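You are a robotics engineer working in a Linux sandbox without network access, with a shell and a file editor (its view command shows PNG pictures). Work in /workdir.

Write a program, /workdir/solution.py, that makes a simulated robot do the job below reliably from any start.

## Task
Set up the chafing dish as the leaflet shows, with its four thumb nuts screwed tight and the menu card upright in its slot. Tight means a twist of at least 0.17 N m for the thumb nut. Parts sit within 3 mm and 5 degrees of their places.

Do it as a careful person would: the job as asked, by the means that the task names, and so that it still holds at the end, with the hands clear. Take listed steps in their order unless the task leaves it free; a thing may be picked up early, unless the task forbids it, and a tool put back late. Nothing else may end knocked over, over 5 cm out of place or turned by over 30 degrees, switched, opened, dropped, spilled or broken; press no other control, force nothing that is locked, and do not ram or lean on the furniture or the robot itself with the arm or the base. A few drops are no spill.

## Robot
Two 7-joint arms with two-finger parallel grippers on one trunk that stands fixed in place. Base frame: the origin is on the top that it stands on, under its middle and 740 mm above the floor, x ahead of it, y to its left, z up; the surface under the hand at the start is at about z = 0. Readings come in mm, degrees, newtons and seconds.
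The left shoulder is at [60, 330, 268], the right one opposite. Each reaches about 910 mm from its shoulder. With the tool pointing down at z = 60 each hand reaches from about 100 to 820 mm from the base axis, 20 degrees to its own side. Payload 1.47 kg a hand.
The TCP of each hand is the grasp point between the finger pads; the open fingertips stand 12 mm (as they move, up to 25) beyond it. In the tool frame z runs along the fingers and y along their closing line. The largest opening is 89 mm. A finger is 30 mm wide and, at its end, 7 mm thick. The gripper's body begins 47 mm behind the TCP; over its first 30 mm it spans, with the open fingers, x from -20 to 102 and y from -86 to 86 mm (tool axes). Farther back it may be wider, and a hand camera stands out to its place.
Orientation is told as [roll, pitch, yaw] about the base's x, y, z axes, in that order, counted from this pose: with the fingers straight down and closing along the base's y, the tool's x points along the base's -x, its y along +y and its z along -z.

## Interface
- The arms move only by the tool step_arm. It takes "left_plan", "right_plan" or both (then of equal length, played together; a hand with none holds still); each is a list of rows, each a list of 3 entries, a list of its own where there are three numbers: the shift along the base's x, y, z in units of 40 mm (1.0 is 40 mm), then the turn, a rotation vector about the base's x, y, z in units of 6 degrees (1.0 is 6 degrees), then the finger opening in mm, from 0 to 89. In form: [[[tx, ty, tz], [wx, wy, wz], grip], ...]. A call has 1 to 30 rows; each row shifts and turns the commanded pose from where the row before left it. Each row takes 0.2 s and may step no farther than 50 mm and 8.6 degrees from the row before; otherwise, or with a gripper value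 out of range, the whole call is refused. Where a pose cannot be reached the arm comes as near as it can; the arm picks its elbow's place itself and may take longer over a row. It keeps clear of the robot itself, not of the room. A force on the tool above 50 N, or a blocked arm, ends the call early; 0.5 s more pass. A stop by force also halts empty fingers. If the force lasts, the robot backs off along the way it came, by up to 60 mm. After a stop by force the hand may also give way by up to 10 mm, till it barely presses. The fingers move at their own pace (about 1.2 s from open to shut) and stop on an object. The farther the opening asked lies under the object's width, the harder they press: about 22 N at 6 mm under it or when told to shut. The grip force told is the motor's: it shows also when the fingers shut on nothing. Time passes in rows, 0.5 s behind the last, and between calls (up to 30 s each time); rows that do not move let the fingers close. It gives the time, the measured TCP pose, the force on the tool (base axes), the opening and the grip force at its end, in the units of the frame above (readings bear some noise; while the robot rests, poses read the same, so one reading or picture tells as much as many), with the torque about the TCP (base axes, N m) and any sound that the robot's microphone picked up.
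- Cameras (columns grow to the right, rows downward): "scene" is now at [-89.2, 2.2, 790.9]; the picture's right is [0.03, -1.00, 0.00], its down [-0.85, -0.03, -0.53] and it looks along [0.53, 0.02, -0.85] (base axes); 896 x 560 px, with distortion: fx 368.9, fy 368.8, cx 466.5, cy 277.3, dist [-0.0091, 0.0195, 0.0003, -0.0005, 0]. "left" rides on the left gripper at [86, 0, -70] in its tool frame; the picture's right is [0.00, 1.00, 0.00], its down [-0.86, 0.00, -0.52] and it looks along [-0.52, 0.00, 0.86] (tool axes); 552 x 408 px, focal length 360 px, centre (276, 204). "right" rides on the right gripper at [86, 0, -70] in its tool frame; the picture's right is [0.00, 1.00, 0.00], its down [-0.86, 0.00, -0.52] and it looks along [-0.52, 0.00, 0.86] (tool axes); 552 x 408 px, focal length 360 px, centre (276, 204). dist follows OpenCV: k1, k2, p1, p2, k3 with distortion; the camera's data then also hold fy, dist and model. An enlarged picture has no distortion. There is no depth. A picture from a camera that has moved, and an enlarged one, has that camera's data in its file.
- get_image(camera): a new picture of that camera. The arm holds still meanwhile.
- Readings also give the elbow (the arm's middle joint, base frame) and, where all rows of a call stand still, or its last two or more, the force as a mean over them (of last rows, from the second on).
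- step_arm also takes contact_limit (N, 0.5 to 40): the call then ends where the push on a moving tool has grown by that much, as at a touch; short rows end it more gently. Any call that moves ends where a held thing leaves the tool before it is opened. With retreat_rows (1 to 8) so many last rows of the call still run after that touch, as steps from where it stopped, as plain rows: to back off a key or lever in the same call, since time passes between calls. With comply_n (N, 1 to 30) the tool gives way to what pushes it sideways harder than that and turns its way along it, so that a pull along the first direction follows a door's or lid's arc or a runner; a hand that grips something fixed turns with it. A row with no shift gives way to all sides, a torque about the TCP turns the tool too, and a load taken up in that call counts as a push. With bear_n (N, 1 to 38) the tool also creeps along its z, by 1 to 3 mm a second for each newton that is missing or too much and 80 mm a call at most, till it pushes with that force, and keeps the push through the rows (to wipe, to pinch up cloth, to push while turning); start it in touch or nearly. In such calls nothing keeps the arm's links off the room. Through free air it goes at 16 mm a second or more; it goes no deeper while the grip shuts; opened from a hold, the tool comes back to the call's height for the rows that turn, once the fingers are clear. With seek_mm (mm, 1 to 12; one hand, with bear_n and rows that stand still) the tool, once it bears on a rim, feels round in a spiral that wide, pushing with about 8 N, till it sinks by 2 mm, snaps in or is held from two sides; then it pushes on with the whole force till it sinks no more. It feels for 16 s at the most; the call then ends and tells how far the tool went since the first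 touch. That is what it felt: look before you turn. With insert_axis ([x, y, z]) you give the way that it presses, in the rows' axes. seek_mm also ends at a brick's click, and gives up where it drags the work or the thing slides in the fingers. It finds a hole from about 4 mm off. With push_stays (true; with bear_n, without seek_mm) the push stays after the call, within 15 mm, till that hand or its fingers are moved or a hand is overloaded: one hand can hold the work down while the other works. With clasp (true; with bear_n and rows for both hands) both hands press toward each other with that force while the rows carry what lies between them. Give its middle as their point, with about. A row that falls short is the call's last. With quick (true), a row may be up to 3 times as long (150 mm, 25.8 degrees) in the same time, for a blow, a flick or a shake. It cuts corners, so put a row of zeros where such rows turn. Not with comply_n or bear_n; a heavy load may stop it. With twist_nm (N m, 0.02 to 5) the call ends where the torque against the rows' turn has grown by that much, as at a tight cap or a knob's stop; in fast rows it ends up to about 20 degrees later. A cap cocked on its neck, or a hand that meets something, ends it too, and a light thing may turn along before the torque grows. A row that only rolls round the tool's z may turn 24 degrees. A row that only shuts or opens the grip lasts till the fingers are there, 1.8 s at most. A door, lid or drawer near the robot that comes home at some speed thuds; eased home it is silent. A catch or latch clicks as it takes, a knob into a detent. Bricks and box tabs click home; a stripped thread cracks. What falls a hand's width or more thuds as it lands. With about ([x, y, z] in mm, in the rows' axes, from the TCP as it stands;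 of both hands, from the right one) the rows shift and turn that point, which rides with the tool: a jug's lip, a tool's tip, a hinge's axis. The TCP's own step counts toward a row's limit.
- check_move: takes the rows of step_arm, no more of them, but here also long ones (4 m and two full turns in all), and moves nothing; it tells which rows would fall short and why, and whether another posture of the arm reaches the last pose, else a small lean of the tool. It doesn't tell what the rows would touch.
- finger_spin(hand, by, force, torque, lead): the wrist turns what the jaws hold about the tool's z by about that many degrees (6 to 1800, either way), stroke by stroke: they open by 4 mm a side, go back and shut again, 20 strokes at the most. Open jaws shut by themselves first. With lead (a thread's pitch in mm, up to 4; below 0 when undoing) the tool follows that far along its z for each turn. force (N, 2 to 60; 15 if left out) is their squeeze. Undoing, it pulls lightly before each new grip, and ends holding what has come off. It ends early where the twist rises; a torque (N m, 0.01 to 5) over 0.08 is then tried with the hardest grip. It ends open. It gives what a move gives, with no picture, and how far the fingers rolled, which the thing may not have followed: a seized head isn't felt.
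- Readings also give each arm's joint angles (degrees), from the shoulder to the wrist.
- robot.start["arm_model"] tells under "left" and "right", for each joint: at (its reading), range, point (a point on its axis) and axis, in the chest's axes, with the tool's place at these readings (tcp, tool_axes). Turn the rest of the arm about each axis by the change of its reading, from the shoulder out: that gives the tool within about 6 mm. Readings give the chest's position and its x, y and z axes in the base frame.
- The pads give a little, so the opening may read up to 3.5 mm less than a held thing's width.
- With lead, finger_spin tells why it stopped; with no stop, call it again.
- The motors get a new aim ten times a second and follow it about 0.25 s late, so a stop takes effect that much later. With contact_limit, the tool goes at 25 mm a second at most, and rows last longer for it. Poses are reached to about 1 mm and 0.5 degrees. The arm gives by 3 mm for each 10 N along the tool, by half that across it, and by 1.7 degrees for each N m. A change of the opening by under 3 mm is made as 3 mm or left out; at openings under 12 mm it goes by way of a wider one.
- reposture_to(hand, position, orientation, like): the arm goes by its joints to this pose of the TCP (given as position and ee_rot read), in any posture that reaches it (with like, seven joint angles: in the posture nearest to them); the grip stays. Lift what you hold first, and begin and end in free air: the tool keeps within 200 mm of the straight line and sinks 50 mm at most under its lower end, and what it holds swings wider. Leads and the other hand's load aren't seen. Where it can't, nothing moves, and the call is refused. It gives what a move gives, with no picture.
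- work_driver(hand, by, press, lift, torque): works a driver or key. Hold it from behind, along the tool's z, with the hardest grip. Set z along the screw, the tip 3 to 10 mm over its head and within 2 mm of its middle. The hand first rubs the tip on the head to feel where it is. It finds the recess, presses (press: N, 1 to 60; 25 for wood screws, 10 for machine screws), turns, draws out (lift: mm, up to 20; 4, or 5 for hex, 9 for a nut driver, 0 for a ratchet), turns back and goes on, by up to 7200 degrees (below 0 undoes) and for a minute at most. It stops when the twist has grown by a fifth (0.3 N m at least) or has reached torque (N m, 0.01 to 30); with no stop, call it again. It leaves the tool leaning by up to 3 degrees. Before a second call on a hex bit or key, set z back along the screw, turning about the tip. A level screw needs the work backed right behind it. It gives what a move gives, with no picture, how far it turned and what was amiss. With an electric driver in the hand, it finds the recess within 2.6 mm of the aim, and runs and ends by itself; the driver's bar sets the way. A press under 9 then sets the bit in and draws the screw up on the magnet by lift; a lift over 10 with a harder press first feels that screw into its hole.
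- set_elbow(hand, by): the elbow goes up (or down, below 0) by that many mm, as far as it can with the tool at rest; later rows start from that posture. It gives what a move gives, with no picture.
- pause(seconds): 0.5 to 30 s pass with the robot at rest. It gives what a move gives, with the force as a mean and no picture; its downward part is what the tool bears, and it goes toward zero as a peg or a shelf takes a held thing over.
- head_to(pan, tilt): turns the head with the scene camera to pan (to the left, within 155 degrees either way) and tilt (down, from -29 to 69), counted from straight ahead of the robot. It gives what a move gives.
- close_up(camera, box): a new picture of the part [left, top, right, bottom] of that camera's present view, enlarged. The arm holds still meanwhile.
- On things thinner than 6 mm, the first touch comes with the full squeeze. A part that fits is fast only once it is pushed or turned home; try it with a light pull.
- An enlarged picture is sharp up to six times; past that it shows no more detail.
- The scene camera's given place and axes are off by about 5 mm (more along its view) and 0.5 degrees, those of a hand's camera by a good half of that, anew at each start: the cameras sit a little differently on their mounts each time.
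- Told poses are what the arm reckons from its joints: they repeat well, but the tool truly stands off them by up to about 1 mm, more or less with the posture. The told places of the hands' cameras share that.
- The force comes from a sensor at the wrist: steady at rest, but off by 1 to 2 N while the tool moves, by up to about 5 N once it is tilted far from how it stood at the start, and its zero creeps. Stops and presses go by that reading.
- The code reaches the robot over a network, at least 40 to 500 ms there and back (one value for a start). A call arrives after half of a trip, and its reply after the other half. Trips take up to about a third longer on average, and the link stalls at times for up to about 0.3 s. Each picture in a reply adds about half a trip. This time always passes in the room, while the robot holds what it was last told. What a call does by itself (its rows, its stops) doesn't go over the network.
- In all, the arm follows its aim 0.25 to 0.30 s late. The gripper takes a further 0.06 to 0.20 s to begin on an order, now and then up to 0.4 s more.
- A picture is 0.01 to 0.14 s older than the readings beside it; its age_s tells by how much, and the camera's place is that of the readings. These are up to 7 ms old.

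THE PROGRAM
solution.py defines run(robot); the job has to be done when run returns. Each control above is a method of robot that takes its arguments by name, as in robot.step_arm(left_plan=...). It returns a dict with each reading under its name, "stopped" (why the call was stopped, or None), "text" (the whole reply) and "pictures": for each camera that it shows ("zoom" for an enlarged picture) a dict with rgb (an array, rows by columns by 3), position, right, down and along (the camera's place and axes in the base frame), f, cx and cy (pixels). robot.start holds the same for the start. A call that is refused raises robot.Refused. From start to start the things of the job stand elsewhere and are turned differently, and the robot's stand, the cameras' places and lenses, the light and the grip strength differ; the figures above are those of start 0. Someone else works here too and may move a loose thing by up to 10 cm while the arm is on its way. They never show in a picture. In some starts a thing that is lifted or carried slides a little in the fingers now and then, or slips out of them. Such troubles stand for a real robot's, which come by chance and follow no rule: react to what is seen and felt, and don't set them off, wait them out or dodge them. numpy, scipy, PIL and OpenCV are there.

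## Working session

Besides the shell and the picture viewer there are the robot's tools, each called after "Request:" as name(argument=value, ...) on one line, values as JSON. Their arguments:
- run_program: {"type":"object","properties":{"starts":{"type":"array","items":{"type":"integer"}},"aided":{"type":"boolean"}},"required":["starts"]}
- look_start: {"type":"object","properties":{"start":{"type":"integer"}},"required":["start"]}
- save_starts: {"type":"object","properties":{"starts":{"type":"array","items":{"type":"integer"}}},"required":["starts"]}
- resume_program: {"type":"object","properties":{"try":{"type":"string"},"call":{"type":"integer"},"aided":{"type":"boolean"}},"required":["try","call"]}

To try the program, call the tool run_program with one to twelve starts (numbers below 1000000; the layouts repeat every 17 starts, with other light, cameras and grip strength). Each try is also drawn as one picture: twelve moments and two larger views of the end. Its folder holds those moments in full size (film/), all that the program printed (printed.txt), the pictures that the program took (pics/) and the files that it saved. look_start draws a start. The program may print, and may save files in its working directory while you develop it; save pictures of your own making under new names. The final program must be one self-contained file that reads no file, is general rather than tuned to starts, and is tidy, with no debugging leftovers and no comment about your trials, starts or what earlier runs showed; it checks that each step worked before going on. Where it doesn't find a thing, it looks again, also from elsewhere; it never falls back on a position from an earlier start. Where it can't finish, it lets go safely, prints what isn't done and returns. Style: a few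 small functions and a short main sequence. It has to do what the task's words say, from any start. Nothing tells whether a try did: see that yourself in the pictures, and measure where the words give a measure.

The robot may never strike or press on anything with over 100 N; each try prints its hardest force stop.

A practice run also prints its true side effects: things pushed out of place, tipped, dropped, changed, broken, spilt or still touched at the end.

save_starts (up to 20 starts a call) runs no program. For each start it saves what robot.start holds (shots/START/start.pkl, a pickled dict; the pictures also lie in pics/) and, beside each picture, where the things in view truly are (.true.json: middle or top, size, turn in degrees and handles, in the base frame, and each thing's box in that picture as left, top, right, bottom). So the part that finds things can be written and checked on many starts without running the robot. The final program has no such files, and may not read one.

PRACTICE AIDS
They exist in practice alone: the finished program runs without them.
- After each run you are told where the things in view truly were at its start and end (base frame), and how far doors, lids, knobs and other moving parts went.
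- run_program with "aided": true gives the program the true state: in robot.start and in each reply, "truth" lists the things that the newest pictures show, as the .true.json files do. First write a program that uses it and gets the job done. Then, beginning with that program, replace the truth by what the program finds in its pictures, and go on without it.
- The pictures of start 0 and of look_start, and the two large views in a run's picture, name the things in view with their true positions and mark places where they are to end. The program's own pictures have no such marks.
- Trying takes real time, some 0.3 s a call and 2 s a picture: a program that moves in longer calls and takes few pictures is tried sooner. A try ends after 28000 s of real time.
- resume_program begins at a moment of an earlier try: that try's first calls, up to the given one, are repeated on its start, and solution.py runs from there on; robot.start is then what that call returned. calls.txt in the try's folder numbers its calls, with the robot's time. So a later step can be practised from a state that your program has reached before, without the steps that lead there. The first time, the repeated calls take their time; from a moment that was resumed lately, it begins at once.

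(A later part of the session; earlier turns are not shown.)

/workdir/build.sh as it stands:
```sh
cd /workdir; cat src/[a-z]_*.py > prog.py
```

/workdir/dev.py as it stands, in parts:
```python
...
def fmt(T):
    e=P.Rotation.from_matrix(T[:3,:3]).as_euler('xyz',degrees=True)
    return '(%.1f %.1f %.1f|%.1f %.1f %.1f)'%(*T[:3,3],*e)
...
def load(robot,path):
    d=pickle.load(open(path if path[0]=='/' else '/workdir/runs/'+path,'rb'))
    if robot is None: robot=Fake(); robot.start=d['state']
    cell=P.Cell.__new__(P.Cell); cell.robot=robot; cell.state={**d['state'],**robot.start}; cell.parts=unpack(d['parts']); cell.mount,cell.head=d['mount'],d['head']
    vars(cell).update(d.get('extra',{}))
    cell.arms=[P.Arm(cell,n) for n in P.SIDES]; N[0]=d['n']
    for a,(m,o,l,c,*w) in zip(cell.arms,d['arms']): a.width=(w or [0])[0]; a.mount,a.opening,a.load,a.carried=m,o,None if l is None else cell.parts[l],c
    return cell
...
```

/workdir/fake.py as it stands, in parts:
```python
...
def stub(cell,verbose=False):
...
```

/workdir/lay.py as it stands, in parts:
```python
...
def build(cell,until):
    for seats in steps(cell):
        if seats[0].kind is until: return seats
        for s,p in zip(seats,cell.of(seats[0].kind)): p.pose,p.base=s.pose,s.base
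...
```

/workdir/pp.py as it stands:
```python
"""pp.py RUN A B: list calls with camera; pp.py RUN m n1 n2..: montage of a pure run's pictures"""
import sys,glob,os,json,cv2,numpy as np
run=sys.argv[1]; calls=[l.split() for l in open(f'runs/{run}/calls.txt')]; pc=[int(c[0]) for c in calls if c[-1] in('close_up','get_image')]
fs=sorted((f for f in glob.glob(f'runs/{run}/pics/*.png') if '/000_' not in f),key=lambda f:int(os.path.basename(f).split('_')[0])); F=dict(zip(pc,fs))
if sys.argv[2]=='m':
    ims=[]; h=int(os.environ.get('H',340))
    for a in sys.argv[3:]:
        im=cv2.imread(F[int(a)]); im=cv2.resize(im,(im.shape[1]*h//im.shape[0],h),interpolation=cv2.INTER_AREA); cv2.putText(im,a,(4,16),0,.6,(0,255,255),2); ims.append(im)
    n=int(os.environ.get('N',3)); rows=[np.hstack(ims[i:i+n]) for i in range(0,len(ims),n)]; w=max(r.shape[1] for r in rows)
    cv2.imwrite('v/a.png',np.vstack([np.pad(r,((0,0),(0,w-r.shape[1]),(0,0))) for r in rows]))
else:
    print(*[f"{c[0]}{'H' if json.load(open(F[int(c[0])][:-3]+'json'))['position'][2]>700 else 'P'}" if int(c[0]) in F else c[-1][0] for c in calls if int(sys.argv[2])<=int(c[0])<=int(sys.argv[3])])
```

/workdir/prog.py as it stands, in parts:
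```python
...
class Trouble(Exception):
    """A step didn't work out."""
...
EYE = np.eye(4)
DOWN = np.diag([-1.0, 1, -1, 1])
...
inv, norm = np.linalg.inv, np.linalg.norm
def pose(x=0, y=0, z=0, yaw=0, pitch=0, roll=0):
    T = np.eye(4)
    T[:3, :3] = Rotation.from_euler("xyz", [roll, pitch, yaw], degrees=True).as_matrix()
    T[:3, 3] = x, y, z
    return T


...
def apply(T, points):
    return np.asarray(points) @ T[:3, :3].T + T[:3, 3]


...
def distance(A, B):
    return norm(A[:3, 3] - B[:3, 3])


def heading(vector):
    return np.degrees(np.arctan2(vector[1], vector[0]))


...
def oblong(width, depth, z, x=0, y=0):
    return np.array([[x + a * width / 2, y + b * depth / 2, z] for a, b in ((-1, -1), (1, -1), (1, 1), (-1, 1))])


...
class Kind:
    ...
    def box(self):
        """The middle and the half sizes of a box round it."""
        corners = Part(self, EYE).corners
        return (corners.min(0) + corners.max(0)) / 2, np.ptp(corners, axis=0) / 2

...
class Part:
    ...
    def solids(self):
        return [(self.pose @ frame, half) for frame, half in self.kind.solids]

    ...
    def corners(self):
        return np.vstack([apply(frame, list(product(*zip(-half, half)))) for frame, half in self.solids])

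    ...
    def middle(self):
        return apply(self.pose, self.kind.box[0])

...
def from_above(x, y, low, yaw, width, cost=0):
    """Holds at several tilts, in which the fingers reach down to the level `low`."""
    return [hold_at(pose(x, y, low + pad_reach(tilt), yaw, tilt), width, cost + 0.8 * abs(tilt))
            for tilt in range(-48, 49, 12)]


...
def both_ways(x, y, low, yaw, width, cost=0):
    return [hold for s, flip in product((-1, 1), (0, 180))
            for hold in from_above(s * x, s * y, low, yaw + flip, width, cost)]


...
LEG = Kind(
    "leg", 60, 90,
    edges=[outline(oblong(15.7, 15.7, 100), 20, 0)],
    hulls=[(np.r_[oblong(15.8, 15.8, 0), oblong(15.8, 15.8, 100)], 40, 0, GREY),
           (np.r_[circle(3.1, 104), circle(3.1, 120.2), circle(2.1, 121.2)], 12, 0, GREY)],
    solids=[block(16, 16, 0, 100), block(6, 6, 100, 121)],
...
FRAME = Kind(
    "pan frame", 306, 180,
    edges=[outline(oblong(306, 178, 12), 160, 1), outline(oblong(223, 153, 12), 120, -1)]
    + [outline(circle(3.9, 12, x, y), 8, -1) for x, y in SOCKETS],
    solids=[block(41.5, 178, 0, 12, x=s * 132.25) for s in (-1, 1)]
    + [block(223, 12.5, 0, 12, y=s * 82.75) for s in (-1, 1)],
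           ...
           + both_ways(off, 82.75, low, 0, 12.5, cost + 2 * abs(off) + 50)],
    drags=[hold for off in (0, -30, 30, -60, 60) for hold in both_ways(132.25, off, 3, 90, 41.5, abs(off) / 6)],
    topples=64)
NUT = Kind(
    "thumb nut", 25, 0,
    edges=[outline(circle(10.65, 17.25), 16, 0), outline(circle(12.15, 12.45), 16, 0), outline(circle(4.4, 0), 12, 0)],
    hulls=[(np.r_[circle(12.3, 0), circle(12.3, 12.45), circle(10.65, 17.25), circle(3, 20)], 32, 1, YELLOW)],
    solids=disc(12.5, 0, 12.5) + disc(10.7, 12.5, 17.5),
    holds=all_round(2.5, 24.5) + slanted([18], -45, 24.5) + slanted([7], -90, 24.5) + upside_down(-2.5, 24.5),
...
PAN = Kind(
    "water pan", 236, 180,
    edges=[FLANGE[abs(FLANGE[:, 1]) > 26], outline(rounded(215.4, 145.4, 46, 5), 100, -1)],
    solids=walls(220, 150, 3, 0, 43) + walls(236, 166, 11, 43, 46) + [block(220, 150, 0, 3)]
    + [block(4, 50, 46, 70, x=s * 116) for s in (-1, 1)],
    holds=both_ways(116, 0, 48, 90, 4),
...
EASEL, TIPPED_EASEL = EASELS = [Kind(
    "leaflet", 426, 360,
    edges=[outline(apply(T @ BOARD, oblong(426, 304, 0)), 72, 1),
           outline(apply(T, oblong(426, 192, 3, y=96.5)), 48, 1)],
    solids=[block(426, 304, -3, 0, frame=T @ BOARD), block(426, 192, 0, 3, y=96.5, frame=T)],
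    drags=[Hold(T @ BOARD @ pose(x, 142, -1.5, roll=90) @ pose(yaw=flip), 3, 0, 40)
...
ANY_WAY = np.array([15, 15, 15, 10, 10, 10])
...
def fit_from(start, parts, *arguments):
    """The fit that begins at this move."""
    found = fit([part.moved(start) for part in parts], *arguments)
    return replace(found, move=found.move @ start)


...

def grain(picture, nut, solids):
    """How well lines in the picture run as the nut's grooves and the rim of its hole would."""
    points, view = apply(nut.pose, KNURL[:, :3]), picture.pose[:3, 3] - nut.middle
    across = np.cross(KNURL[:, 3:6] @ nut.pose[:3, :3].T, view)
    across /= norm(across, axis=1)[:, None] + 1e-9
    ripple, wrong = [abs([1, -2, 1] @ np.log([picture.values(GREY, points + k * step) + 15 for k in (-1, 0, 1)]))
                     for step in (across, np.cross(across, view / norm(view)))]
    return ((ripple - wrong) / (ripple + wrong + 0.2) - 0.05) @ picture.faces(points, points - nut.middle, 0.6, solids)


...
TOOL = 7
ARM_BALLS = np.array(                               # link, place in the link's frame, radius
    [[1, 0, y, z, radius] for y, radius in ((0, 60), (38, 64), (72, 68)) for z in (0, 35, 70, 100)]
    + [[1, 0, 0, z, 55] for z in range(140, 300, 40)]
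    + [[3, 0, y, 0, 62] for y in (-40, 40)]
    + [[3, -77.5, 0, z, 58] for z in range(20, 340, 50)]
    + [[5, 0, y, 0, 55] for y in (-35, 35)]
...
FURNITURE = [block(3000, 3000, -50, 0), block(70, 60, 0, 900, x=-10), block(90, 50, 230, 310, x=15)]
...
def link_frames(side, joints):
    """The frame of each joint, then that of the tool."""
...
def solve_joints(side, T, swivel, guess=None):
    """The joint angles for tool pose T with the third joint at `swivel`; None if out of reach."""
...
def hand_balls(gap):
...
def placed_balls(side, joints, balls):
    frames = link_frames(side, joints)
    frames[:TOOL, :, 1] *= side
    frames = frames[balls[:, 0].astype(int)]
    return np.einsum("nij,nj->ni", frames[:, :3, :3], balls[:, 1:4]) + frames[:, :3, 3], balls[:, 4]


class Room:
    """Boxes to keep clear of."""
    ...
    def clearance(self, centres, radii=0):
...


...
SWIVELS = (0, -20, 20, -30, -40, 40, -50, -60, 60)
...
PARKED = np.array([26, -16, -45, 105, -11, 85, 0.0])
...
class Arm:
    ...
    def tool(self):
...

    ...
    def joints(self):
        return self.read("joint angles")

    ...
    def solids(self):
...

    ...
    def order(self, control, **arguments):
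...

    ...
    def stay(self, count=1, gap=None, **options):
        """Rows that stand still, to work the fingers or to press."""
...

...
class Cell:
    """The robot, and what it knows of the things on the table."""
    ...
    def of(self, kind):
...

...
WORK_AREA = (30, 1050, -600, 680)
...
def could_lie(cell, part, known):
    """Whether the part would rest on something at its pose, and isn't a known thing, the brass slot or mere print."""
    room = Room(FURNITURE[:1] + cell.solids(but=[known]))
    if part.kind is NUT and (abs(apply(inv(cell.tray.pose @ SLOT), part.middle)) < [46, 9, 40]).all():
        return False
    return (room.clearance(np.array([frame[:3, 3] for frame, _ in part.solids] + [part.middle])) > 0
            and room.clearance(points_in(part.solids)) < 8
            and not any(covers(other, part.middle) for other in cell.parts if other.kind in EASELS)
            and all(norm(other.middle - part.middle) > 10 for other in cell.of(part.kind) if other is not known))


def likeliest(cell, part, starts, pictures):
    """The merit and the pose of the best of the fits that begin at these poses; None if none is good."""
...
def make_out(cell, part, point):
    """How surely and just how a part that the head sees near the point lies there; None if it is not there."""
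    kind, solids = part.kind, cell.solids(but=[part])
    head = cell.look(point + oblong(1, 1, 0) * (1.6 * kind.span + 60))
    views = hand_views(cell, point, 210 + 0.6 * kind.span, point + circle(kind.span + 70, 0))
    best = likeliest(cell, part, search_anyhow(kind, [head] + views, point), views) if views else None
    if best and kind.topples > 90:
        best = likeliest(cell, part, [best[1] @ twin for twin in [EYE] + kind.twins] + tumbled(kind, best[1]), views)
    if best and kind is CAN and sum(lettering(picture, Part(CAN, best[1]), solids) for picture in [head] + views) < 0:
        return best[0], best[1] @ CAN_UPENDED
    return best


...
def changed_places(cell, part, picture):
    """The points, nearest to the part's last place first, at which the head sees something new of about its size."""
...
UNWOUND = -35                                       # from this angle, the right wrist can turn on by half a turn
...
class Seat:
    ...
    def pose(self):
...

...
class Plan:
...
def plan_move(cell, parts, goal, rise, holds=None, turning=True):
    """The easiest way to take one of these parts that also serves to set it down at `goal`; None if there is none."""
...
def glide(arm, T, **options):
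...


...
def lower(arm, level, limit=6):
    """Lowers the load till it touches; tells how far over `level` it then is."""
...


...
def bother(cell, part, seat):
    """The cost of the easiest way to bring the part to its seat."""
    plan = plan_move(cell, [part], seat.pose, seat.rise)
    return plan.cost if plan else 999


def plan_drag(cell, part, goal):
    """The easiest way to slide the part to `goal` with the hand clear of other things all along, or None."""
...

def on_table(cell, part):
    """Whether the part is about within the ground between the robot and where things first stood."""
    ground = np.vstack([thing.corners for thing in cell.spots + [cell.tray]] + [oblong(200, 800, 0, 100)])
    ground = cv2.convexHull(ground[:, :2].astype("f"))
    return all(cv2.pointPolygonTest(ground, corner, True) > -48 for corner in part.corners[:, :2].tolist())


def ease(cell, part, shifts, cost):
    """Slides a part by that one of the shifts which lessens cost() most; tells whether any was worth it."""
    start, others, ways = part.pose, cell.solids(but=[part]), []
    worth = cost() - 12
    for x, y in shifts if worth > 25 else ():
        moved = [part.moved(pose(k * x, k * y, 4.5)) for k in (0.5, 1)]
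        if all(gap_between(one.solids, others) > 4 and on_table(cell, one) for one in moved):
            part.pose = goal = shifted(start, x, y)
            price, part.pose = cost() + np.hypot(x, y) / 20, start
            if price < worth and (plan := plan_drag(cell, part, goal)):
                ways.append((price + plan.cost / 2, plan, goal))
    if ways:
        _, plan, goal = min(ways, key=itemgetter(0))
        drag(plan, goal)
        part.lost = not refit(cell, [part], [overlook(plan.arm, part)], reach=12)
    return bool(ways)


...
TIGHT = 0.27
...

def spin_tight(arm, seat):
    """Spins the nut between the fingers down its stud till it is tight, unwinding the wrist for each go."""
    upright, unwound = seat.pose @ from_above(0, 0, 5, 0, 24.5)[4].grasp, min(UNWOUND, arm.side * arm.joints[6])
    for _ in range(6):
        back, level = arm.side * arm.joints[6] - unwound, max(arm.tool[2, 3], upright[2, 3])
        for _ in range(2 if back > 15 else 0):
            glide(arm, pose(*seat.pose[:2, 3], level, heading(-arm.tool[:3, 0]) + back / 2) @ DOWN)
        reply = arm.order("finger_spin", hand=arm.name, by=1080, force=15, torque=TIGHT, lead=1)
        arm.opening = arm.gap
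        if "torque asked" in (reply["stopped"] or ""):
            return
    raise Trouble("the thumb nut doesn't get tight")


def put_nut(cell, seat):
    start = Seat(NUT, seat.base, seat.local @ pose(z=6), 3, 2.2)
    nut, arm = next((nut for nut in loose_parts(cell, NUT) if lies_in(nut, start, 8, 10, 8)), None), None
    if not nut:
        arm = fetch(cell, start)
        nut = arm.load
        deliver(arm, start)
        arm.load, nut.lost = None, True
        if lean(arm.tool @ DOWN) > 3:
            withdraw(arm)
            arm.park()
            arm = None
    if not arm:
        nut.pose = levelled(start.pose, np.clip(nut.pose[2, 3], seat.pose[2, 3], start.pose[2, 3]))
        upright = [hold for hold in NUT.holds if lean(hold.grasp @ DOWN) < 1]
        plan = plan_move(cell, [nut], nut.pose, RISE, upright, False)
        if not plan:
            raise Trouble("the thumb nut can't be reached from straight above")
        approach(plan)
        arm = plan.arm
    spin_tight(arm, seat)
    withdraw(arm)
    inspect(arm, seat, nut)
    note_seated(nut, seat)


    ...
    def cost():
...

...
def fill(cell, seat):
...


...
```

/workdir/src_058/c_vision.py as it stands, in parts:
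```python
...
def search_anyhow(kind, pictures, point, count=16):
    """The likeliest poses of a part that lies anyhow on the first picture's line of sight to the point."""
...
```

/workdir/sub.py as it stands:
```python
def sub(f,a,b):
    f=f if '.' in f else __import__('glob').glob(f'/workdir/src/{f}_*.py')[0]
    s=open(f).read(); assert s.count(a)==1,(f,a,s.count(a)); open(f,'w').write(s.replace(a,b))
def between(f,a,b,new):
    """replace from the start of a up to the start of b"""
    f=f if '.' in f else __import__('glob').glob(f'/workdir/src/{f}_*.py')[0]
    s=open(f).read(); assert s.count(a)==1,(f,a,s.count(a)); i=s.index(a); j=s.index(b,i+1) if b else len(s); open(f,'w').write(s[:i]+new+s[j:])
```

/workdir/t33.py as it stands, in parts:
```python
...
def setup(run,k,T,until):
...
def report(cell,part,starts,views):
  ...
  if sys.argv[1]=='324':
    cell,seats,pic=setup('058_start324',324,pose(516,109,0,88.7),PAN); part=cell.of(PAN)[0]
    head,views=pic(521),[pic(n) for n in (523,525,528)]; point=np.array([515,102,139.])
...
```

```bash
cd /workdir && export OMP_NUM_THREADS=1 && cat > ed.py <<'E'
from sub import *
between('h','def spin_tight','def put_nut','''def spin_tight(arm, seat):
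    """Spins the nut between the fingers down its stud till it is tight, unwinding the wrist for each go."""
    low = (seat.pose @ from_above(0, 0, 5, 0, 24.5)[4].grasp)[2, 3]
    level, unwound = max(arm.tool[2, 3], low), min(UNWOUND, arm.side * arm.joints[6])
    for _ in range(6):
        back = arm.side * arm.joints[6] - unwound
        for _ in range(2 if back > 15 or arm.tool[2, 3] > level + 1 else 0):
            glide(arm, pose(*seat.pose[:2, 3], level, heading(-arm.tool[:3, 0]) + back / 2) @ DOWN)
        reply = arm.order("finger_spin", hand=arm.name, by=1080, force=15, torque=TIGHT, lead=1)
        arm.opening, level = arm.gap, np.clip(arm.tool[2, 3], low, low + 2)
        if "torque asked" in (reply["stopped"] or ""):
            return
        if arm.gap < 28:                            # the fingers have come off the nut's knurl
            arm.stay(gap=36)
    raise Trouble("the thumb nut doesn't get tight")


''')
sub('f','''    room = Room(FURNITURE[:1] + cell.solids(but=[known]))
    if part.kind is NUT and (abs''','''    studs = cell.of(LEG) if part.kind is NUT and part.middle[2] > 128 else []
    room = Room(FURNITURE[:1] + cell.solids(but=[known] + studs))
    if part.kind is NUT and (abs''')
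sub('b','for off in (0, -30, 30, -60, 60) for hold in both_ways(132.25, off, 3, 90, 41.5, abs(off) / 6)],','''for off in (0, -30, 30, -60, 60, -76, 76)
           for hold in both_ways(132.25, off, 3, 90, 41.5, abs(off) / 6 + 40 * (abs(off) > 60))],''')
sub('g','''    """The cost of the easiest way to bring the part to its seat."""
    plan = plan_move(cell, [part], seat.pose, seat.rise)
    return plan.cost if plan else 999''','''    """The cost of the easiest way to bring the part to its seat; with no way, a high one that grows with distance."""
    plan = plan_move(cell, [part], seat.pose, seat.rise)
    return plan.cost if plan else 500 + norm(part.middle[:2])''')
sub('g','''def on_table(cell, part):
    """Whether the part is about within the ground between the robot and where things first stood."""
    ground = np.vstack([thing.corners for thing in cell.spots + [cell.tray]] + [oblong(200, 800, 0, 100)])
    ground = cv2.convexHull(ground[:, :2].astype("f"))
    return all(cv2.pointPolygonTest(ground, corner, True) > -48 for corner in part.corners[:, :2].tolist())
''','''def jut(cell, part):
    """How far the part stands out of the ground between the robot and where things first stood."""
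    ground = np.vstack([thing.corners for thing in cell.spots + [cell.tray]] + [oblong(200, 800, 0, 100)])
    ground = cv2.convexHull(ground[:, :2].astype("f"))
    return -min(cv2.pointPolygonTest(ground, corner, True) for corner in part.corners[:, :2].tolist())
''')
sub('g','    worth = cost() - 12\n','    worth, brink = cost() - 12, max(48, jut(cell, part))\n')
sub('g','and on_table(cell, one) for','and jut(cell, one) < brink for')
E
PYTHONPATH=. python ed.py && sh build.sh && awk 'length>120' prog.py; grep -n "on_table(" prog.py
cat > t32.py <<'E'
import dev,lay,sys,fake,time,prog as P
from prog import *
dev.log=lambda *a:None
cell=lay.load(0); seat=lay.build(cell,FRAME)[0]; fr=cell.of(FRAME)[0]; pan=cell.of(PAN)[0]
fr.pose=pose(953,-331,0,140); pan.pose=pose(685,-442,0,133); print(dev.fmt(cell.of(EASEL)[0].pose))
arm=cell.arms[1]; room=arm.room()
for name,hs in (('76',both_ways(132.25,76,3,90,41.5)),('side90',both_ways(90,82.75,3,0,12.5)),('side60',both_ways(60,82.75,3,0,12.5)),('side20',both_ways(20,82.75,3,0,12.5))):
  for h in hs:
    T=fr.pose@h.outside; hand=hand_balls(h.width+h.berth); c=room.clearance(apply(T,hand[:,1:4]),hand[:,4])
    if c<.3 or solve_joints(arm.side,T,0) is None: continue
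    r=[round(room.clearance(*placed_balls(arm.side,low,ARM_BALLS))) for s in SWIVELS if (low:=solve_joints(arm.side,T,s)) is not None]
    print(name,dev.fmt(T),round(c,1),r)
E
cat > t34.py <<'E'
from t33 import *
cell,seats,pic=setup('058_start324',324,pose(516,109,0,88.7),PAN); part=cell.of(PAN)[0]
T=pose(515.8,95.9,102.8,-90.8,-12)
for hands in ((0,0,0),(0,0,1),(1,1,0),(1,1,1)):
    print(hands); report(cell,part,[T],[pic(n,h) for n,h in zip((523,525,528),hands)])
for n in (521,523,525,528):
  for h in (0,1): print(n,h); report(cell,part,[T],[pic(n,h)])
E
(timeout 100 python t34.py 2>&1 | cut -c1-70 > t34.out) & timeout 100 python t32.py; wait; cat t34.out
```

```text
(355.0 -386.0 0.0|0.0 0.0 138.1)
side90 (827.8 -333.9 31.9|180.0 -24.0 -40.0) 4.2 [-15, -12, -21, -14, -20, -35, -27, -33, -46]
side90 (826.4 -332.8 32.0|180.0 -36.0 -40.0) 4.5 [-7, -3, -17, -7, -14, -32, -19, -24, -43]
side90 (825.2 -331.8 30.8|180.0 -48.0 -40.0) 4.5 [-5, 0, -15, -5, -11, -31, -16, -19, -46]
side90 (826.4 -332.8 32.0|180.0 36.0 140.0) 4.5 [-7, -3, -17, -7, -14, -32, -19, -24, -43]
side90 (827.8 -333.9 31.9|180.0 24.0 140.0) 4.2 [-15, -12, -21, -14, -20, -35, -27, -33, -46]
side60 (849.4 -352.1 32.0|180.0 -36.0 -40.0) 4.5 [-17, -14, -23, -16, -23, -37, -30, -35, -48]
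side60 (848.2 -351.1 30.8|180.0 -48.0 -40.0) 4.5 [-13, -10, -21, -13, -19, -35, -26, -30, -51]
side60 (849.4 -352.1 32.0|180.0 36.0 140.0) 4.5 [-17, -14, -23, -16, -23, -37, -30, -35, -48]
side20 (878.8 -376.8 30.8|180.0 -48.0 -40.0) 4.5 [-28, -27, -32, -25, -31, -42, -39, -45, -53]
(0, 0, 0)
0.66 566 (514.6 95.2 105.0|0.0 -11.6 -90.6) True [np.float64(16.6), np
(0, 0, 1)
0.66 565 (513.9 95.6 105.7|-0.3 -11.6 -90.7) True [np.float64(15.9), n
(1, 1, 0)
0.64 564 (515.9 94.2 104.4|-0.1 -11.1 -90.9) True [np.float64(17.4), n
(1, 1, 1)
0.48 568 (515.8 95.9 102.8|0.0 -12.0 -90.8) True [np.float64(17.6), np
521 0
0.93 215 (514.0 95.4 106.7|-0.2 -10.6 -90.5) True [np.float64(15.1), n
521 1
0.93 215 (514.0 95.4 106.7|-0.2 -10.6 -90.5) True [np.float64(15.1), n
523 0
0.74 187 (514.5 95.3 105.2|0.0 -11.9 -90.8) True [np.float64(16.7), np
523 1
0.74 186 (515.6 93.2 103.5|-0.2 -12.0 -90.9) True [np.float64(19.5), n
525 0
0.74 189 (513.9 95.1 105.6|-0.3 -11.7 -90.8) True [np.float64(16.6), n
525 1
0.74 190 (516.2 95.0 104.1|-0.3 -12.0 -90.9) True [np.float64(17.6), n
528 0
0.85 191 (515.8 94.3 104.6|0.1 -11.2 -90.8) True [np.float64(17.3), np
528 1
0.83 193 (514.6 96.2 103.1|0.3 -11.0 -91.0) True [np.float64(16.2), np
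```

```bash
cd /workdir && export OMP_NUM_THREADS=1 && cat > t34.py <<'E'
from t33 import *
cell,seats,pic=setup('058_start324',324,pose(516,109,0,88.7),PAN); part=cell.of(PAN)[0]
part.pose=pose(516,109,124,88.7); part.lost=True; cell.before=pic(497)
head,views=pic(521),[pic(n,0) for n in (523,525,528)]
if sys.argv[1]=='a':
    pts=[Part(PAN,T).middle for T in dev._detect(cell,[Part(PAN,EYE)],pic(519),WORK_AREA,but=[part])[:1]]; print('flat',pts)
    pts+=changed_places(cell,part,pic(519)); print(np.round(pts)); pts=pts[:2]
else: pts=[part.middle,part.middle+[0,0,30]]
for point in pts:
    st=search_anyhow(PAN,[head]+views,point); print(point.round(),[dev.fmt(T) for T in st[:3]]); report(cell,part,st,views)
E
for k in a b; do (timeout 200 python t34.py $k 2>&1 | sed 's/\[np.float.*//' > t34$k.out) & done; wait; cat t34a.out t34b.out; python pp.py 058_start324 620 700; grep -n "^def fit(" -A48 src/c_vision.py; grep -n "ANY_WAY" src/c_vision.py
```

```text
flat []
[[ 465.  116.   10.]
 [ 667.  126.   10.]
 [ 458. -204.   10.]
 [ 149. -374.   10.]]
[465. 116.  10.] ['(480.7 125.6 71.5|88.0 2.0 -94.1)', '(475.0 84.9 79.2|88.0 -6.0 -93.8)', '(480.5 90.9 71.3|88.0 2.0 -86.1)']
0.47 231 (479.0 81.6 78.2|90.0 -0.8 -94.8) False 
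0.43 204 (481.4 125.4 75.5|89.4 1.3 -94.8) False 
0.41 201 (483.1 162.3 66.9|91.1 9.3 -97.0) False 
0.39 223 (481.3 92.7 64.4|88.8 -10.2 -86.5) False 
0.34 357 (375.3 80.8 63.7|93.7 9.6 88.6) False 
[667. 126.  10.] ['(554.4 104.4 76.8|88.0 2.0 89.9)', '(546.9 109.3 70.7|88.0 2.0 81.9)', '(539.5 108.2 78.7|88.0 -6.0 98.2)']
0.72 325 (541.8 64.9 89.5|76.6 11.7 89.1) False 
0.62 122 (551.8 99.1 61.2|82.8 11.2 89.5) False 
0.49 105 (554.0 104.3 71.0|88.1 7.7 88.8) False 
0.44 112 (536.5 85.0 87.8|90.7 -1.9 101.0) False 
0.4 105 (524.0 90.9 93.1|86.5 14.0 87.3) False 
[516. 109. 159.] ['(510.2 104.0 72.3|0.0 0.0 88.0)', '(497.3 94.7 81.6|8.6 13.5 88.4)', '(515.0 100.5 86.6|7.4 -3.0 -93.9)']
0.66 566 (514.6 95.2 105.0|0.0 -11.5 -90.6) True 
0.48 548 (512.5 93.3 92.4|9.1 -11.6 -90.8) False 
0.34 585 (512.2 98.5 92.5|5.1 -3.5 -93.2) False 
0.34 565 (502.2 97.8 79.3|14.4 5.6 90.6) False 
0.34 562 (500.8 82.9 84.3|12.7 20.3 92.3) False 
[516. 109. 189.] ['(509.6 97.0 75.9|0.0 0.0 88.0)', '(496.3 89.1 71.2|8.6 13.5 88.4)', '(510.8 100.7 90.3|1.7 -7.8 -89.3)']
0.44 593 (500.1 93.2 86.6|15.0 11.1 89.6) True 
0.42 553 (512.6 94.4 93.6|9.4 -10.6 -90.9) True 
0.37 588 (508.5 97.0 85.0|-3.2 6.8 88.5) False 
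0.35 546 (515.4 99.2 97.7|16.7 -5.8 -90.7) False 
0.34 584 (495.9 99.8 67.3|20.6 2.8 91.2) False 
r r 622P r s 625H 626H 627H r 629P r 631P r r 634P r s 637H r 639P r 641P r r 644P r s 647H r r 650P r 652P r r 655P r s 658H r 660P r 662P r r 665P r s 668H r r 671P r r 674P r 676P r s 679H r 681P r 683P r r 686P r s 689H 690H 691H r 693P r 695P r r 698P r s
148:def fit(parts, pictures, spread=ON_TABLE, axes=None, solids=(), reach=6, mount_spread=FIXED):
149-    """The move, of about `spread` along and about `axes`, that lays the parts' edges on the pictures' edges."""
150-    axes = pose(*parts[0].pose[:3, 3]) if axes is None else axes
151-    move, mount = EYE, inv(pictures[0].told) @ pictures[0].pose
152-    prior, x = 1.0 / np.r_[spread, mount_spread] ** 2, np.zeros(12)
153-    if not parts[0].kind.period and lean(parts[0].pose) < 45:
154-        prior[5] = 1e6
155-    for span in np.geomspace(reach, parts[0].kind.vague, 7):
156-        rows, misses, hits, ways = [], [], [], []
157-        for picture in pictures:
158-            points, normals, offset, found = picture.match([p.moved(move) for p in parts], span, solids)
159-            hits.append(found & (abs(offset) < np.maximum(0.7 * span, 1.1 / picture.scale(points))))
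160-            seen = apply(inv(picture.pose), points)
161-            pull = np.c_[normals, -(normals * seen[:, :2]).sum(1) / seen[:, 2]]
162-            push = pull @ picture.pose[:3, :3].T @ axes[:3, :3]
163-            arm = apply(inv(axes), points) - x[:3]
164-            ways.append(push[:, :2] / (norm(push[:, :2], axis=1)[:, None] + 1e-9))
165-            rows.append(np.c_[push, np.radians(np.cross(arm, push)), -pull, -np.radians(np.cross(seen, pull))][found])
166-            misses.append(offset[found])
167-        J, miss, step = np.vstack(rows), np.concatenate(misses), np.zeros(12)
168-        for softness in (1, 0.5, 0.3, 0.3):
169-            weight = 2 / (1 + ((miss - J @ step) / (softness * span)) ** 2) ** 2
170-            step = np.linalg.solve(J.T * weight @ J + np.diag(prior), J.T @ (weight * miss) - prior * x)
171-        x += step
172-        move = axes @ from_twist(x[:6]) @ inv(axes)
173-        if mount_spread is not FIXED:
174-            for picture in pictures:
175-                picture.pose = picture.told @ mount @ from_twist(x[6:])
176-    hits, ways = np.concatenate(hits), np.vstack(ways)
177-    return Fit(move, share_shown(hits, ways), len(hits), mount @ from_twist(x[6:]))
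178-
179-
180-def fit_from(start, parts, *arguments):
181-    """The fit that begins at this move."""
182-    found = fit([part.moved(start) for part in parts], *arguments)
183-    return replace(found, move=found.move @ start)
184-
185-
186-def best_fit(best, parts, starts, enough, *arguments):
187-    """The best of a first fit and those begun at these moves, which are tried until one is good enough."""
188-    for start in starts:
189-        if best.quality < enough:
190-            best = max(best, fit_from(start, parts, *arguments), key=QUALITY)
191-    return best
192-
193-
194-def likeness(picture, maps, parts, shifts):
195-    """How well the picture's edges suit the parts, for each of the shifts."""
196-    points, _, normals, signs, channels = [a[::1 + len(a) // 80] for a in picture.edges(parts)]
7:ANY_WAY = np.array([15, 15, 15, 10, 10, 10])
```

```bash
cd /workdir && export OMP_NUM_THREADS=1 && cat > ed.py <<'E'
from sub import *
sub('c','def grain(','''def rocked(kind, T):
    """Poses of a long part that has one end as at T, and the other higher or lower."""
    return [T @ pose(end, 0, 2 * kind.box[0][2], 0, angle) @ pose(-end, 0, -2 * kind.box[0][2])
            for end, angle in product((-kind.size / 2, kind.size / 2), (-21, -14, -7, 7, 14, 21))]


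def grain(''')
sub('f','''    best = likeliest(cell, part, search_anyhow(kind, [head] + views, point), views) if views else None
''','''    if not views:
        return None
    starts = search_anyhow(kind, [head] + views, point)
    if kind.size > 200:
        starts += [fit_from(T @ inv(part.pose), [part], [head], ANY_WAY, pose(*point), solids, 10).move @ part.pose
                   for T in rocked(kind, starts[0]) + rocked(kind, part.pose)]
    best = likeliest(cell, part, starts, views)
''')
sub('b','''for off in (0, -30, 30, -60, 60, -76, 76)
           for hold in both_ways(132.25, off, 3, 90, 41.5, abs(off) / 6 + 40 * (abs(off) > 60))],''','''for off in (0, -30, 30, -60, 60) for hold in both_ways(132.25, off, 3, 90, 41.5, abs(off) / 6)]
    + [hold for x in (-90, 90) for hold in both_ways(x, 82.75, 3, 0, 12.5, 150)],''')
E
PYTHONPATH=. python ed.py && sh build.sh && awk 'length>120' prog.py
cat > t34.py <<'E'
from t33 import *
import time
cell,seats,pic=setup('058_start324',324,pose(516,109,0,88.7),PAN); part=cell.of(PAN)[0]
for z,ns in ((124,(521,523,525,528)),(154,(521,523,525,528)),(140,(574,576,578,581)),(165,(627,629,631,634))):
    part.pose=pose(516,109,z,88.7); part.lost=True
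    head,views=pic(ns[0]),[pic(n,0) for n in ns[1:]]
    P.Cell.look=lambda *a:head; P.hand_views=lambda *a:views; t=time.time()
    r=getattr(dev,'_make_out',P.make_out)(cell,part,part.middle); print(z,r and (round(r[0],2),dev.fmt(r[1])),round(time.time()-t),flush=True)
part.pose=pose(514.6,95.2,105,-90.6,-11.5); cell=cell; 
for a in cell.arms:
    T=link_frames(a.side,PARKED)[TOOL]
    cell.state.update({f'{a.name}_position':T[:3,3],f'{a.name}_joint angles':PARKED})
pl_=P.plan_move(cell,[part],seats[0].pose,seats[0].rise); print(pl_ and (pl_.cost,pl_.arm.name,dev.fmt(part.pose@pl_.hold.grasp)))
E
cat > t32.py <<'E'
import dev,lay,sys,fake,time,prog as P
from prog import *
cell=lay.load(0); seat=lay.build(cell,FRAME)[0]; fr=cell.of(FRAME)[0]; pan=cell.of(PAN)[0]
fr.pose=pose(953,-331,0,140); pan.pose=pose(685,-442,0,133)
R=fake.stub(cell); dev.log=lambda *a:None; P.carry=dev._carry; _d=P.drag
def drag(plan,goal): print('drag',plan.part.kind.name,dev.fmt(plan.part.pose@plan.hold.grasp),dev.fmt(goal),round(plan.cost),flush=True); _d(plan,goal)
P.drag=drag; t=time.time()
P.fill(cell,seat); print(R.worst,R.notes,time.time()-t)
E
(timeout 200 python t34.py > t34.out 2>&1) & timeout 200 python t32.py; wait; cat t34.out
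```

```text
drag pan frame (826.4 -332.8 32.0|180.0 -36.0 -40.0) (883.0 -331.0 0.0|0.0 0.0 140.0) 349
{'arm': (-3, 'slide')} ['noview', 'cost 1509>118', 'side120', 'side240'] 33.94243764877319
124 (np.float64(0.66), '(514.6 95.2 105.0|0.0 -11.5 -90.6)') 11
154 (np.float64(0.57), '(514.7 86.1 107.5|-0.3 10.5 89.2)') 12
140 (np.float64(0.72), '(514.5 95.4 105.4|0.1 11.6 89.2)') 11
165 (np.float64(0.71), '(514.5 95.2 105.4|0.0 11.7 89.3)') 11
(np.float64(3.013270571719387), 'left', '(513.6 -4.0 199.2|168.5 0.0 -0.6)')
```

```bash
cd /workdir && export OMP_NUM_THREADS=1 && cat > ed.py <<'E'
from sub import *
sub('b','both_ways(x, 82.75, 3, 0, 12.5, 150)','both_ways(x, 82.75, 3, 0, 12.5, 400)')
sub('g','if price < worth and (plan := plan_drag(cell, part, goal)):','if price < worth and (plan := plan_drag(cell, part, goal)) and plan.hold.cost < max(worth, 100):')
sub('f','''    best = likeliest(cell, part, starts, views)
''','''    best = likeliest(cell, part, starts, views)
    if best and kind.size > 200:
        best = likeliest(cell, part, [best[1] @ pose(x) for x in (0, -9, 9)], views) or best
''')
E
PYTHONPATH=. python ed.py && sh build.sh && awk 'length>120' prog.py; (timeout 200 python t34.py > t34.out 2>&1) & timeout 200 python fake.py 13; wait; cat t34.out; cp prog.py solution.py; python -c "import solution" && cp solution.py solution_060.py; rm -rf src_060; cp -r src src_060
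```

```text
13: 17
   tray (45, 'travel') calls13 4s ['cost 1261>43']
   frame (23, 'travel') calls29 1s ['side0', 'side120', 'side240']
124 (np.float64(0.66), '(514.6 95.2 105.0|0.0 -11.5 -90.6)') 11
154 (np.float64(0.66), '(514.6 95.2 105.0|-0.0 11.6 89.4)') 12
140 (np.float64(0.72), '(514.5 95.4 105.4|0.1 11.6 89.2)') 11
165 (np.float64(0.71), '(514.5 95.2 105.4|0.0 11.7 89.3)') 11
(np.float64(3.013270571719387), 'left', '(513.6 -4.0 199.2|168.5 0.0 -0.6)')
```

Request:
run_program(starts=[324,323,319,330])

```text
start 324: the program ran to its end; ended at 1689 s after 678 calls; force stops 0; side effects: none; picture: runs/060_start324/film.png
truly, at the start (base frame, mm): burner tray middle [567.0, 108.0, 17.0], turned 88.0 degrees; square leg middle [734.0, -37.0, 66.0], turned 95.0 degrees; square leg middle [730.0, 13.0, 66.0], turned 95.0 degrees; square leg middle [726.0, 63.0, 66.0], turned 95.0 degrees; square leg middle [722.0, 113.0, 66.0], turned 95.0 degrees; fuel can middle [759.0, 442.0, 21.0], turned 99.0 degrees; fuel can middle [720.0, 532.0, 21.0], turned 84.0 degrees; pan frame middle [691.0, -251.0, 6.0], turned 90.0 degrees; water pan middle [480.0, -203.0, 35.0], turned 89.0 degrees; food dish middle [474.0, 360.0, 32.0], turned -167.0 degrees; dish lid middle [606.0, 357.0, 16.0], turned -180.0 degrees; food dish middle [416.0, 528.0, 32.0], turned -175.0 degrees; dish lid middle [587.0, 540.0, 16.0], turned -169.0 degrees; menu card middle [714.0, 207.0, 33.0], turned 95.0 degrees; thumb nut middle [762.0, 309.0, 10.0], turned 80.0 degrees; thumb nut middle [687.0, 419.0, 10.0], turned 79.0 degrees
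truly, at the end (base frame, mm): burner tray middle [529.0, 109.0, 17.0], turned 89.0 degrees; square leg middle [455.0, -26.0, 73.0], turned 86.0 degrees; square leg middle [461.0, 248.0, 73.0], turned 177.0 degrees; square leg middle [574.0, -29.0, 73.0], turned 87.0 degrees; square leg middle [581.0, 245.0, 73.0], turned 87.0 degrees; fuel can middle [517.0, 54.0, 33.0], turned 98.0 degrees; fuel can middle [520.0, 164.0, 33.0], turned 83.0 degrees; pan frame middle [519.0, 110.0, 118.0], turned 89.0 degrees; water pan middle [515.0, 110.0, 139.0], turned 89.0 degrees; food dish middle [474.0, 360.0, 32.0], turned -167.0 degrees; dish lid middle [606.0, 357.0, 16.0], turned 180.0 degrees; food dish middle [416.0, 528.0, 32.0], turned -175.0 degrees; dish lid middle [587.0, 540.0, 16.0], turned -169.0 degrees; menu card middle [714.0, 207.0, 33.0], turned 95.0 degrees; thumb nut middle [461.0, 248.0, 134.0], turned 88.0 degrees; thumb nut middle [581.0, 245.0, 134.0], turned 71.0 degrees
Trying again: the pan frame has slipped
Trying again: the water pan has prised the fingers apart and needs a new grip
Trying again: the water pan is not where it should be
Trying again: the water pan has prised the fingers apart and needs a new grip
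Trying again: the water pan has prised the fingers apart and needs a new grip
Trying again: no water pan can be brought to its place
Trying again: no water pan can be brought to its place
Trying again: no water pan can be brought to its place
Giving up: the water pan doesn't get into its place
Not in place: water pan, food dish, food dish, dish lid, dish lid, menu card

start 323: the program ran to its end; ended at 1493 s after 677 calls; force stops 0; side effects: none; picture: runs/060_start323/film.png
truly, at the start (base frame, mm): burner tray middle [525.0, -119.0, 17.0], turned 138.0 degrees; square leg middle [771.0, -76.0, 66.0], turned 144.0 degrees; square leg middle [731.0, -46.0, 66.0], turned 144.0 degrees; square leg middle [690.0, -17.0, 66.0], turned 144.0 degrees; square leg middle [650.0, 12.0, 66.0], turned 144.0 degrees; fuel can middle [405.0, 251.0, 21.0], turned 129.0 degrees; fuel can middle [367.0, 343.0, 21.0], turned 127.0 degrees; pan frame middle [891.0, -307.0, 6.0], turned 139.0 degrees; water pan middle [684.0, -392.0, 35.0], turned 133.0 degrees; food dish middle [288.0, 21.0, 32.0], turned -149.0 degrees; dish lid middle [384.0, 120.0, 16.0], turned -129.0 degrees; food dish middle [148.0, 149.0, 32.0], turned -139.0 degrees; dish lid middle [268.0, 235.0, 16.0], turned -139.0 degrees; menu card middle [573.0, 68.0, 33.0], turned 144.0 degrees; thumb nut middle [526.0, 179.0, 10.0], turned 131.0 degrees; thumb nut middle [485.0, 224.0, 10.0], turned 153.0 degrees
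truly, at the end (base frame, mm): burner tray middle [525.0, -119.0, 17.0], turned 138.0 degrees; square leg middle [376.0, -80.0, 73.0], turned 46.0 degrees; square leg middle [660.0, -174.0, 73.0], turned 136.0 degrees; square leg middle [456.0, 9.0, 73.0], turned 136.0 degrees; square leg middle [579.0, -263.0, 73.0], turned 136.0 degrees; fuel can middle [559.0, -164.0, 33.0], turned 133.0 degrees; fuel can middle [477.0, -91.0, 33.0], turned 130.0 degrees; pan frame middle [519.0, -127.0, 118.0], turned 138.0 degrees; water pan middle [519.0, -127.0, 116.0], turned 138.0 degrees; food dish middle [557.0, -162.0, 117.0], turned 138.0 degrees; dish lid middle [478.0, -92.0, 157.0], turned 138.0 degrees; food dish middle [477.0, -92.0, 117.0], turned -41.0 degrees; dish lid middle [557.0, -163.0, 157.0], turned 138.0 degrees; menu card middle [585.0, -51.0, 40.0], turned 138.0 degrees; thumb nut middle [456.0, 9.0, 134.0], turned 124.0 degrees; thumb nut middle [376.0, -80.0, 134.0], turned 143.0 degrees

start 319: the program ran to its end; ended at 1560 s after 716 calls; force stops 0; side effects: none; picture: runs/060_start319/film.png
truly, at the start (base frame, mm): burner tray middle [551.0, 93.0, 17.0], turned 84.0 degrees; square leg middle [711.0, -41.0, 66.0], turned 89.0 degrees; square leg middle [713.0, 9.0, 66.0], turned 89.0 degrees; square leg middle [714.0, 59.0, 66.0], turned 89.0 degrees; square leg middle [715.0, 109.0, 66.0], turned 89.0 degrees; fuel can middle [733.0, 432.0, 21.0], turned 87.0 degrees; fuel can middle [728.0, 564.0, 21.0], turned 87.0 degrees; pan frame middle [675.0, -245.0, 6.0], turned 90.0 degrees; water pan middle [467.0, -260.0, 35.0], turned 93.0 degrees; food dish middle [458.0, 351.0, 32.0], turned -175.0 degrees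; dish lid middle [597.0, 359.0, 16.0], turned -171.0 degrees; food dish middle [353.0, 524.0, 32.0], turned 157.0 degrees; dish lid middle [605.0, 551.0, 16.0], turned -166.0 degrees; menu card middle [718.0, 204.0, 33.0], turned 89.0 degrees; thumb nut middle [756.0, 310.0, 10.0], turned 96.0 degrees; thumb nut middle [769.0, 371.0, 10.0], turned 101.0 degrees
truly, at the end (base frame, mm): burner tray middle [512.0, 96.0, 17.0], turned 84.0 degrees; square leg middle [427.0, -32.0, 73.0], turned 82.0 degrees; square leg middle [457.0, 240.0, 73.0], turned 82.0 degrees; square leg middle [546.0, -45.0, 73.0], turned 82.0 degrees; square leg middle [576.0, 227.0, 73.0], turned 82.0 degrees; fuel can middle [507.0, 152.0, 33.0], turned 81.0 degrees; fuel can middle [495.0, 43.0, 33.0], turned 81.0 degrees; pan frame middle [502.0, 98.0, 118.0], turned 83.0 degrees; water pan middle [501.0, 98.0, 116.0], turned 84.0 degrees; food dish middle [496.0, 45.0, 117.0], turned -96.0 degrees; dish lid middle [496.0, 45.0, 157.0], turned -96.0 degrees; food dish middle [507.0, 150.0, 117.0], turned 83.0 degrees; dish lid middle [508.0, 150.0, 157.0], turned -96.0 degrees; menu card middle [603.0, 87.0, 40.0], turned 84.0 degrees; thumb nut middle [457.0, 240.0, 134.0], turned 81.0 degrees; thumb nut middle [427.0, -32.0, 134.0], turned 86.0 degrees
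Trying again: the pan frame doesn't go in

start 330: the program ran to its end; ended at 1761 s after 746 calls; force stops 0; side effects: none; picture: runs/060_start330/film.png
truly, at the start (base frame, mm): burner tray middle [531.0, -95.0, 17.0], turned 136.0 degrees; square leg middle [772.0, -41.0, 66.0], turned 135.0 degrees; square leg middle [737.0, -5.0, 66.0], turned 135.0 degrees; square leg middle [702.0, 30.0, 66.0], turned 135.0 degrees; square leg middle [667.0, 66.0, 66.0], turned 135.0 degrees; fuel can middle [403.0, 254.0, 21.0], turned 138.0 degrees; fuel can middle [341.0, 304.0, 21.0], turned 129.0 degrees; pan frame middle [874.0, -317.0, 6.0], turned 137.0 degrees; water pan middle [697.0, -437.0, 35.0], turned 133.0 degrees; food dish middle [284.0, 10.0, 32.0], turned -138.0 degrees; dish lid middle [392.0, 113.0, 16.0], turned -133.0 degrees; food dish middle [114.0, 79.0, 32.0], turned -138.0 degrees; dish lid middle [231.0, 222.0, 16.0], turned -144.0 degrees; menu card middle [600.0, 133.0, 33.0], turned 135.0 degrees; thumb nut middle [538.0, 104.0, 10.0], turned 156.0 degrees; thumb nut middle [536.0, 198.0, 10.0], turned 154.0 degrees
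truly, at the end (base frame, mm): burner tray middle [531.0, -95.0, 17.0], turned 136.0 degrees; square leg middle [383.0, -52.0, 73.0], turned 44.0 degrees; square leg middle [664.0, -154.0, 73.0], turned 135.0 degrees; square leg middle [582.0, -241.0, 73.0], turned 135.0 degrees; square leg middle [465.0, 35.0, 73.0], turned 136.0 degrees; fuel can middle [564.0, -142.0, 33.0], turned 139.0 degrees; fuel can middle [484.0, -65.0, 33.0], turned 130.0 degrees; pan frame middle [524.0, -104.0, 118.0], turned 137.0 degrees; water pan middle [525.0, -103.0, 116.0], turned 137.0 degrees; food dish middle [562.0, -139.0, 117.0], turned 138.0 degrees; dish lid middle [485.0, -67.0, 157.0], turned 137.0 degrees; food dish middle [486.0, -66.0, 117.0], turned -43.0 degrees; dish lid middle [563.0, -139.0, 157.0], turned 137.0 degrees; menu card middle [593.0, -29.0, 40.0], turned 136.0 degrees; thumb nut middle [465.0, 35.0, 134.0], turned 157.0 degrees; thumb nut middle [383.0, -52.0, 134.0], turned 145.0 degrees
```

```bash
cd /workdir; export OMP_NUM_THREADS=1 && python pp.py 060_start324 495 660; L=$(python pp.py 060_start324 510 660 | tr ' ' '\n' | grep H | tr -d H | head -16 | tr '\n' ' '); N=4 H=250 python pp.py 060_start324 m $L
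```

```text
495H r 497P r 499P r r 502P r s 505H r 507P r 509P r r 512P r s 515H r r 518P r 520P r r 523P r s 526H r 528P r 530P r r 533P r s 536H 537H 538H r 540P r s 543H 544H 545H 546H r 548P r 550P r r 553P r s 556H 557H r 559P r s 562P s 564P s s s s 569P s r r s s s s r s 579H 580H 581H r 583P r 585P r r 588P r s 591H r 593P r s 596P s 598P s s s s 603P s r r 607P 608P 609H s s s s s r s 617H 618H 619H r 621P r 623P r r 626P r s 629H 630H 631H 632H 633H r 635P r 637P r r 640P r s 643H r 645P r 647P r r 650P r s 653H 654H 655H 656H 657H r 659P r
```

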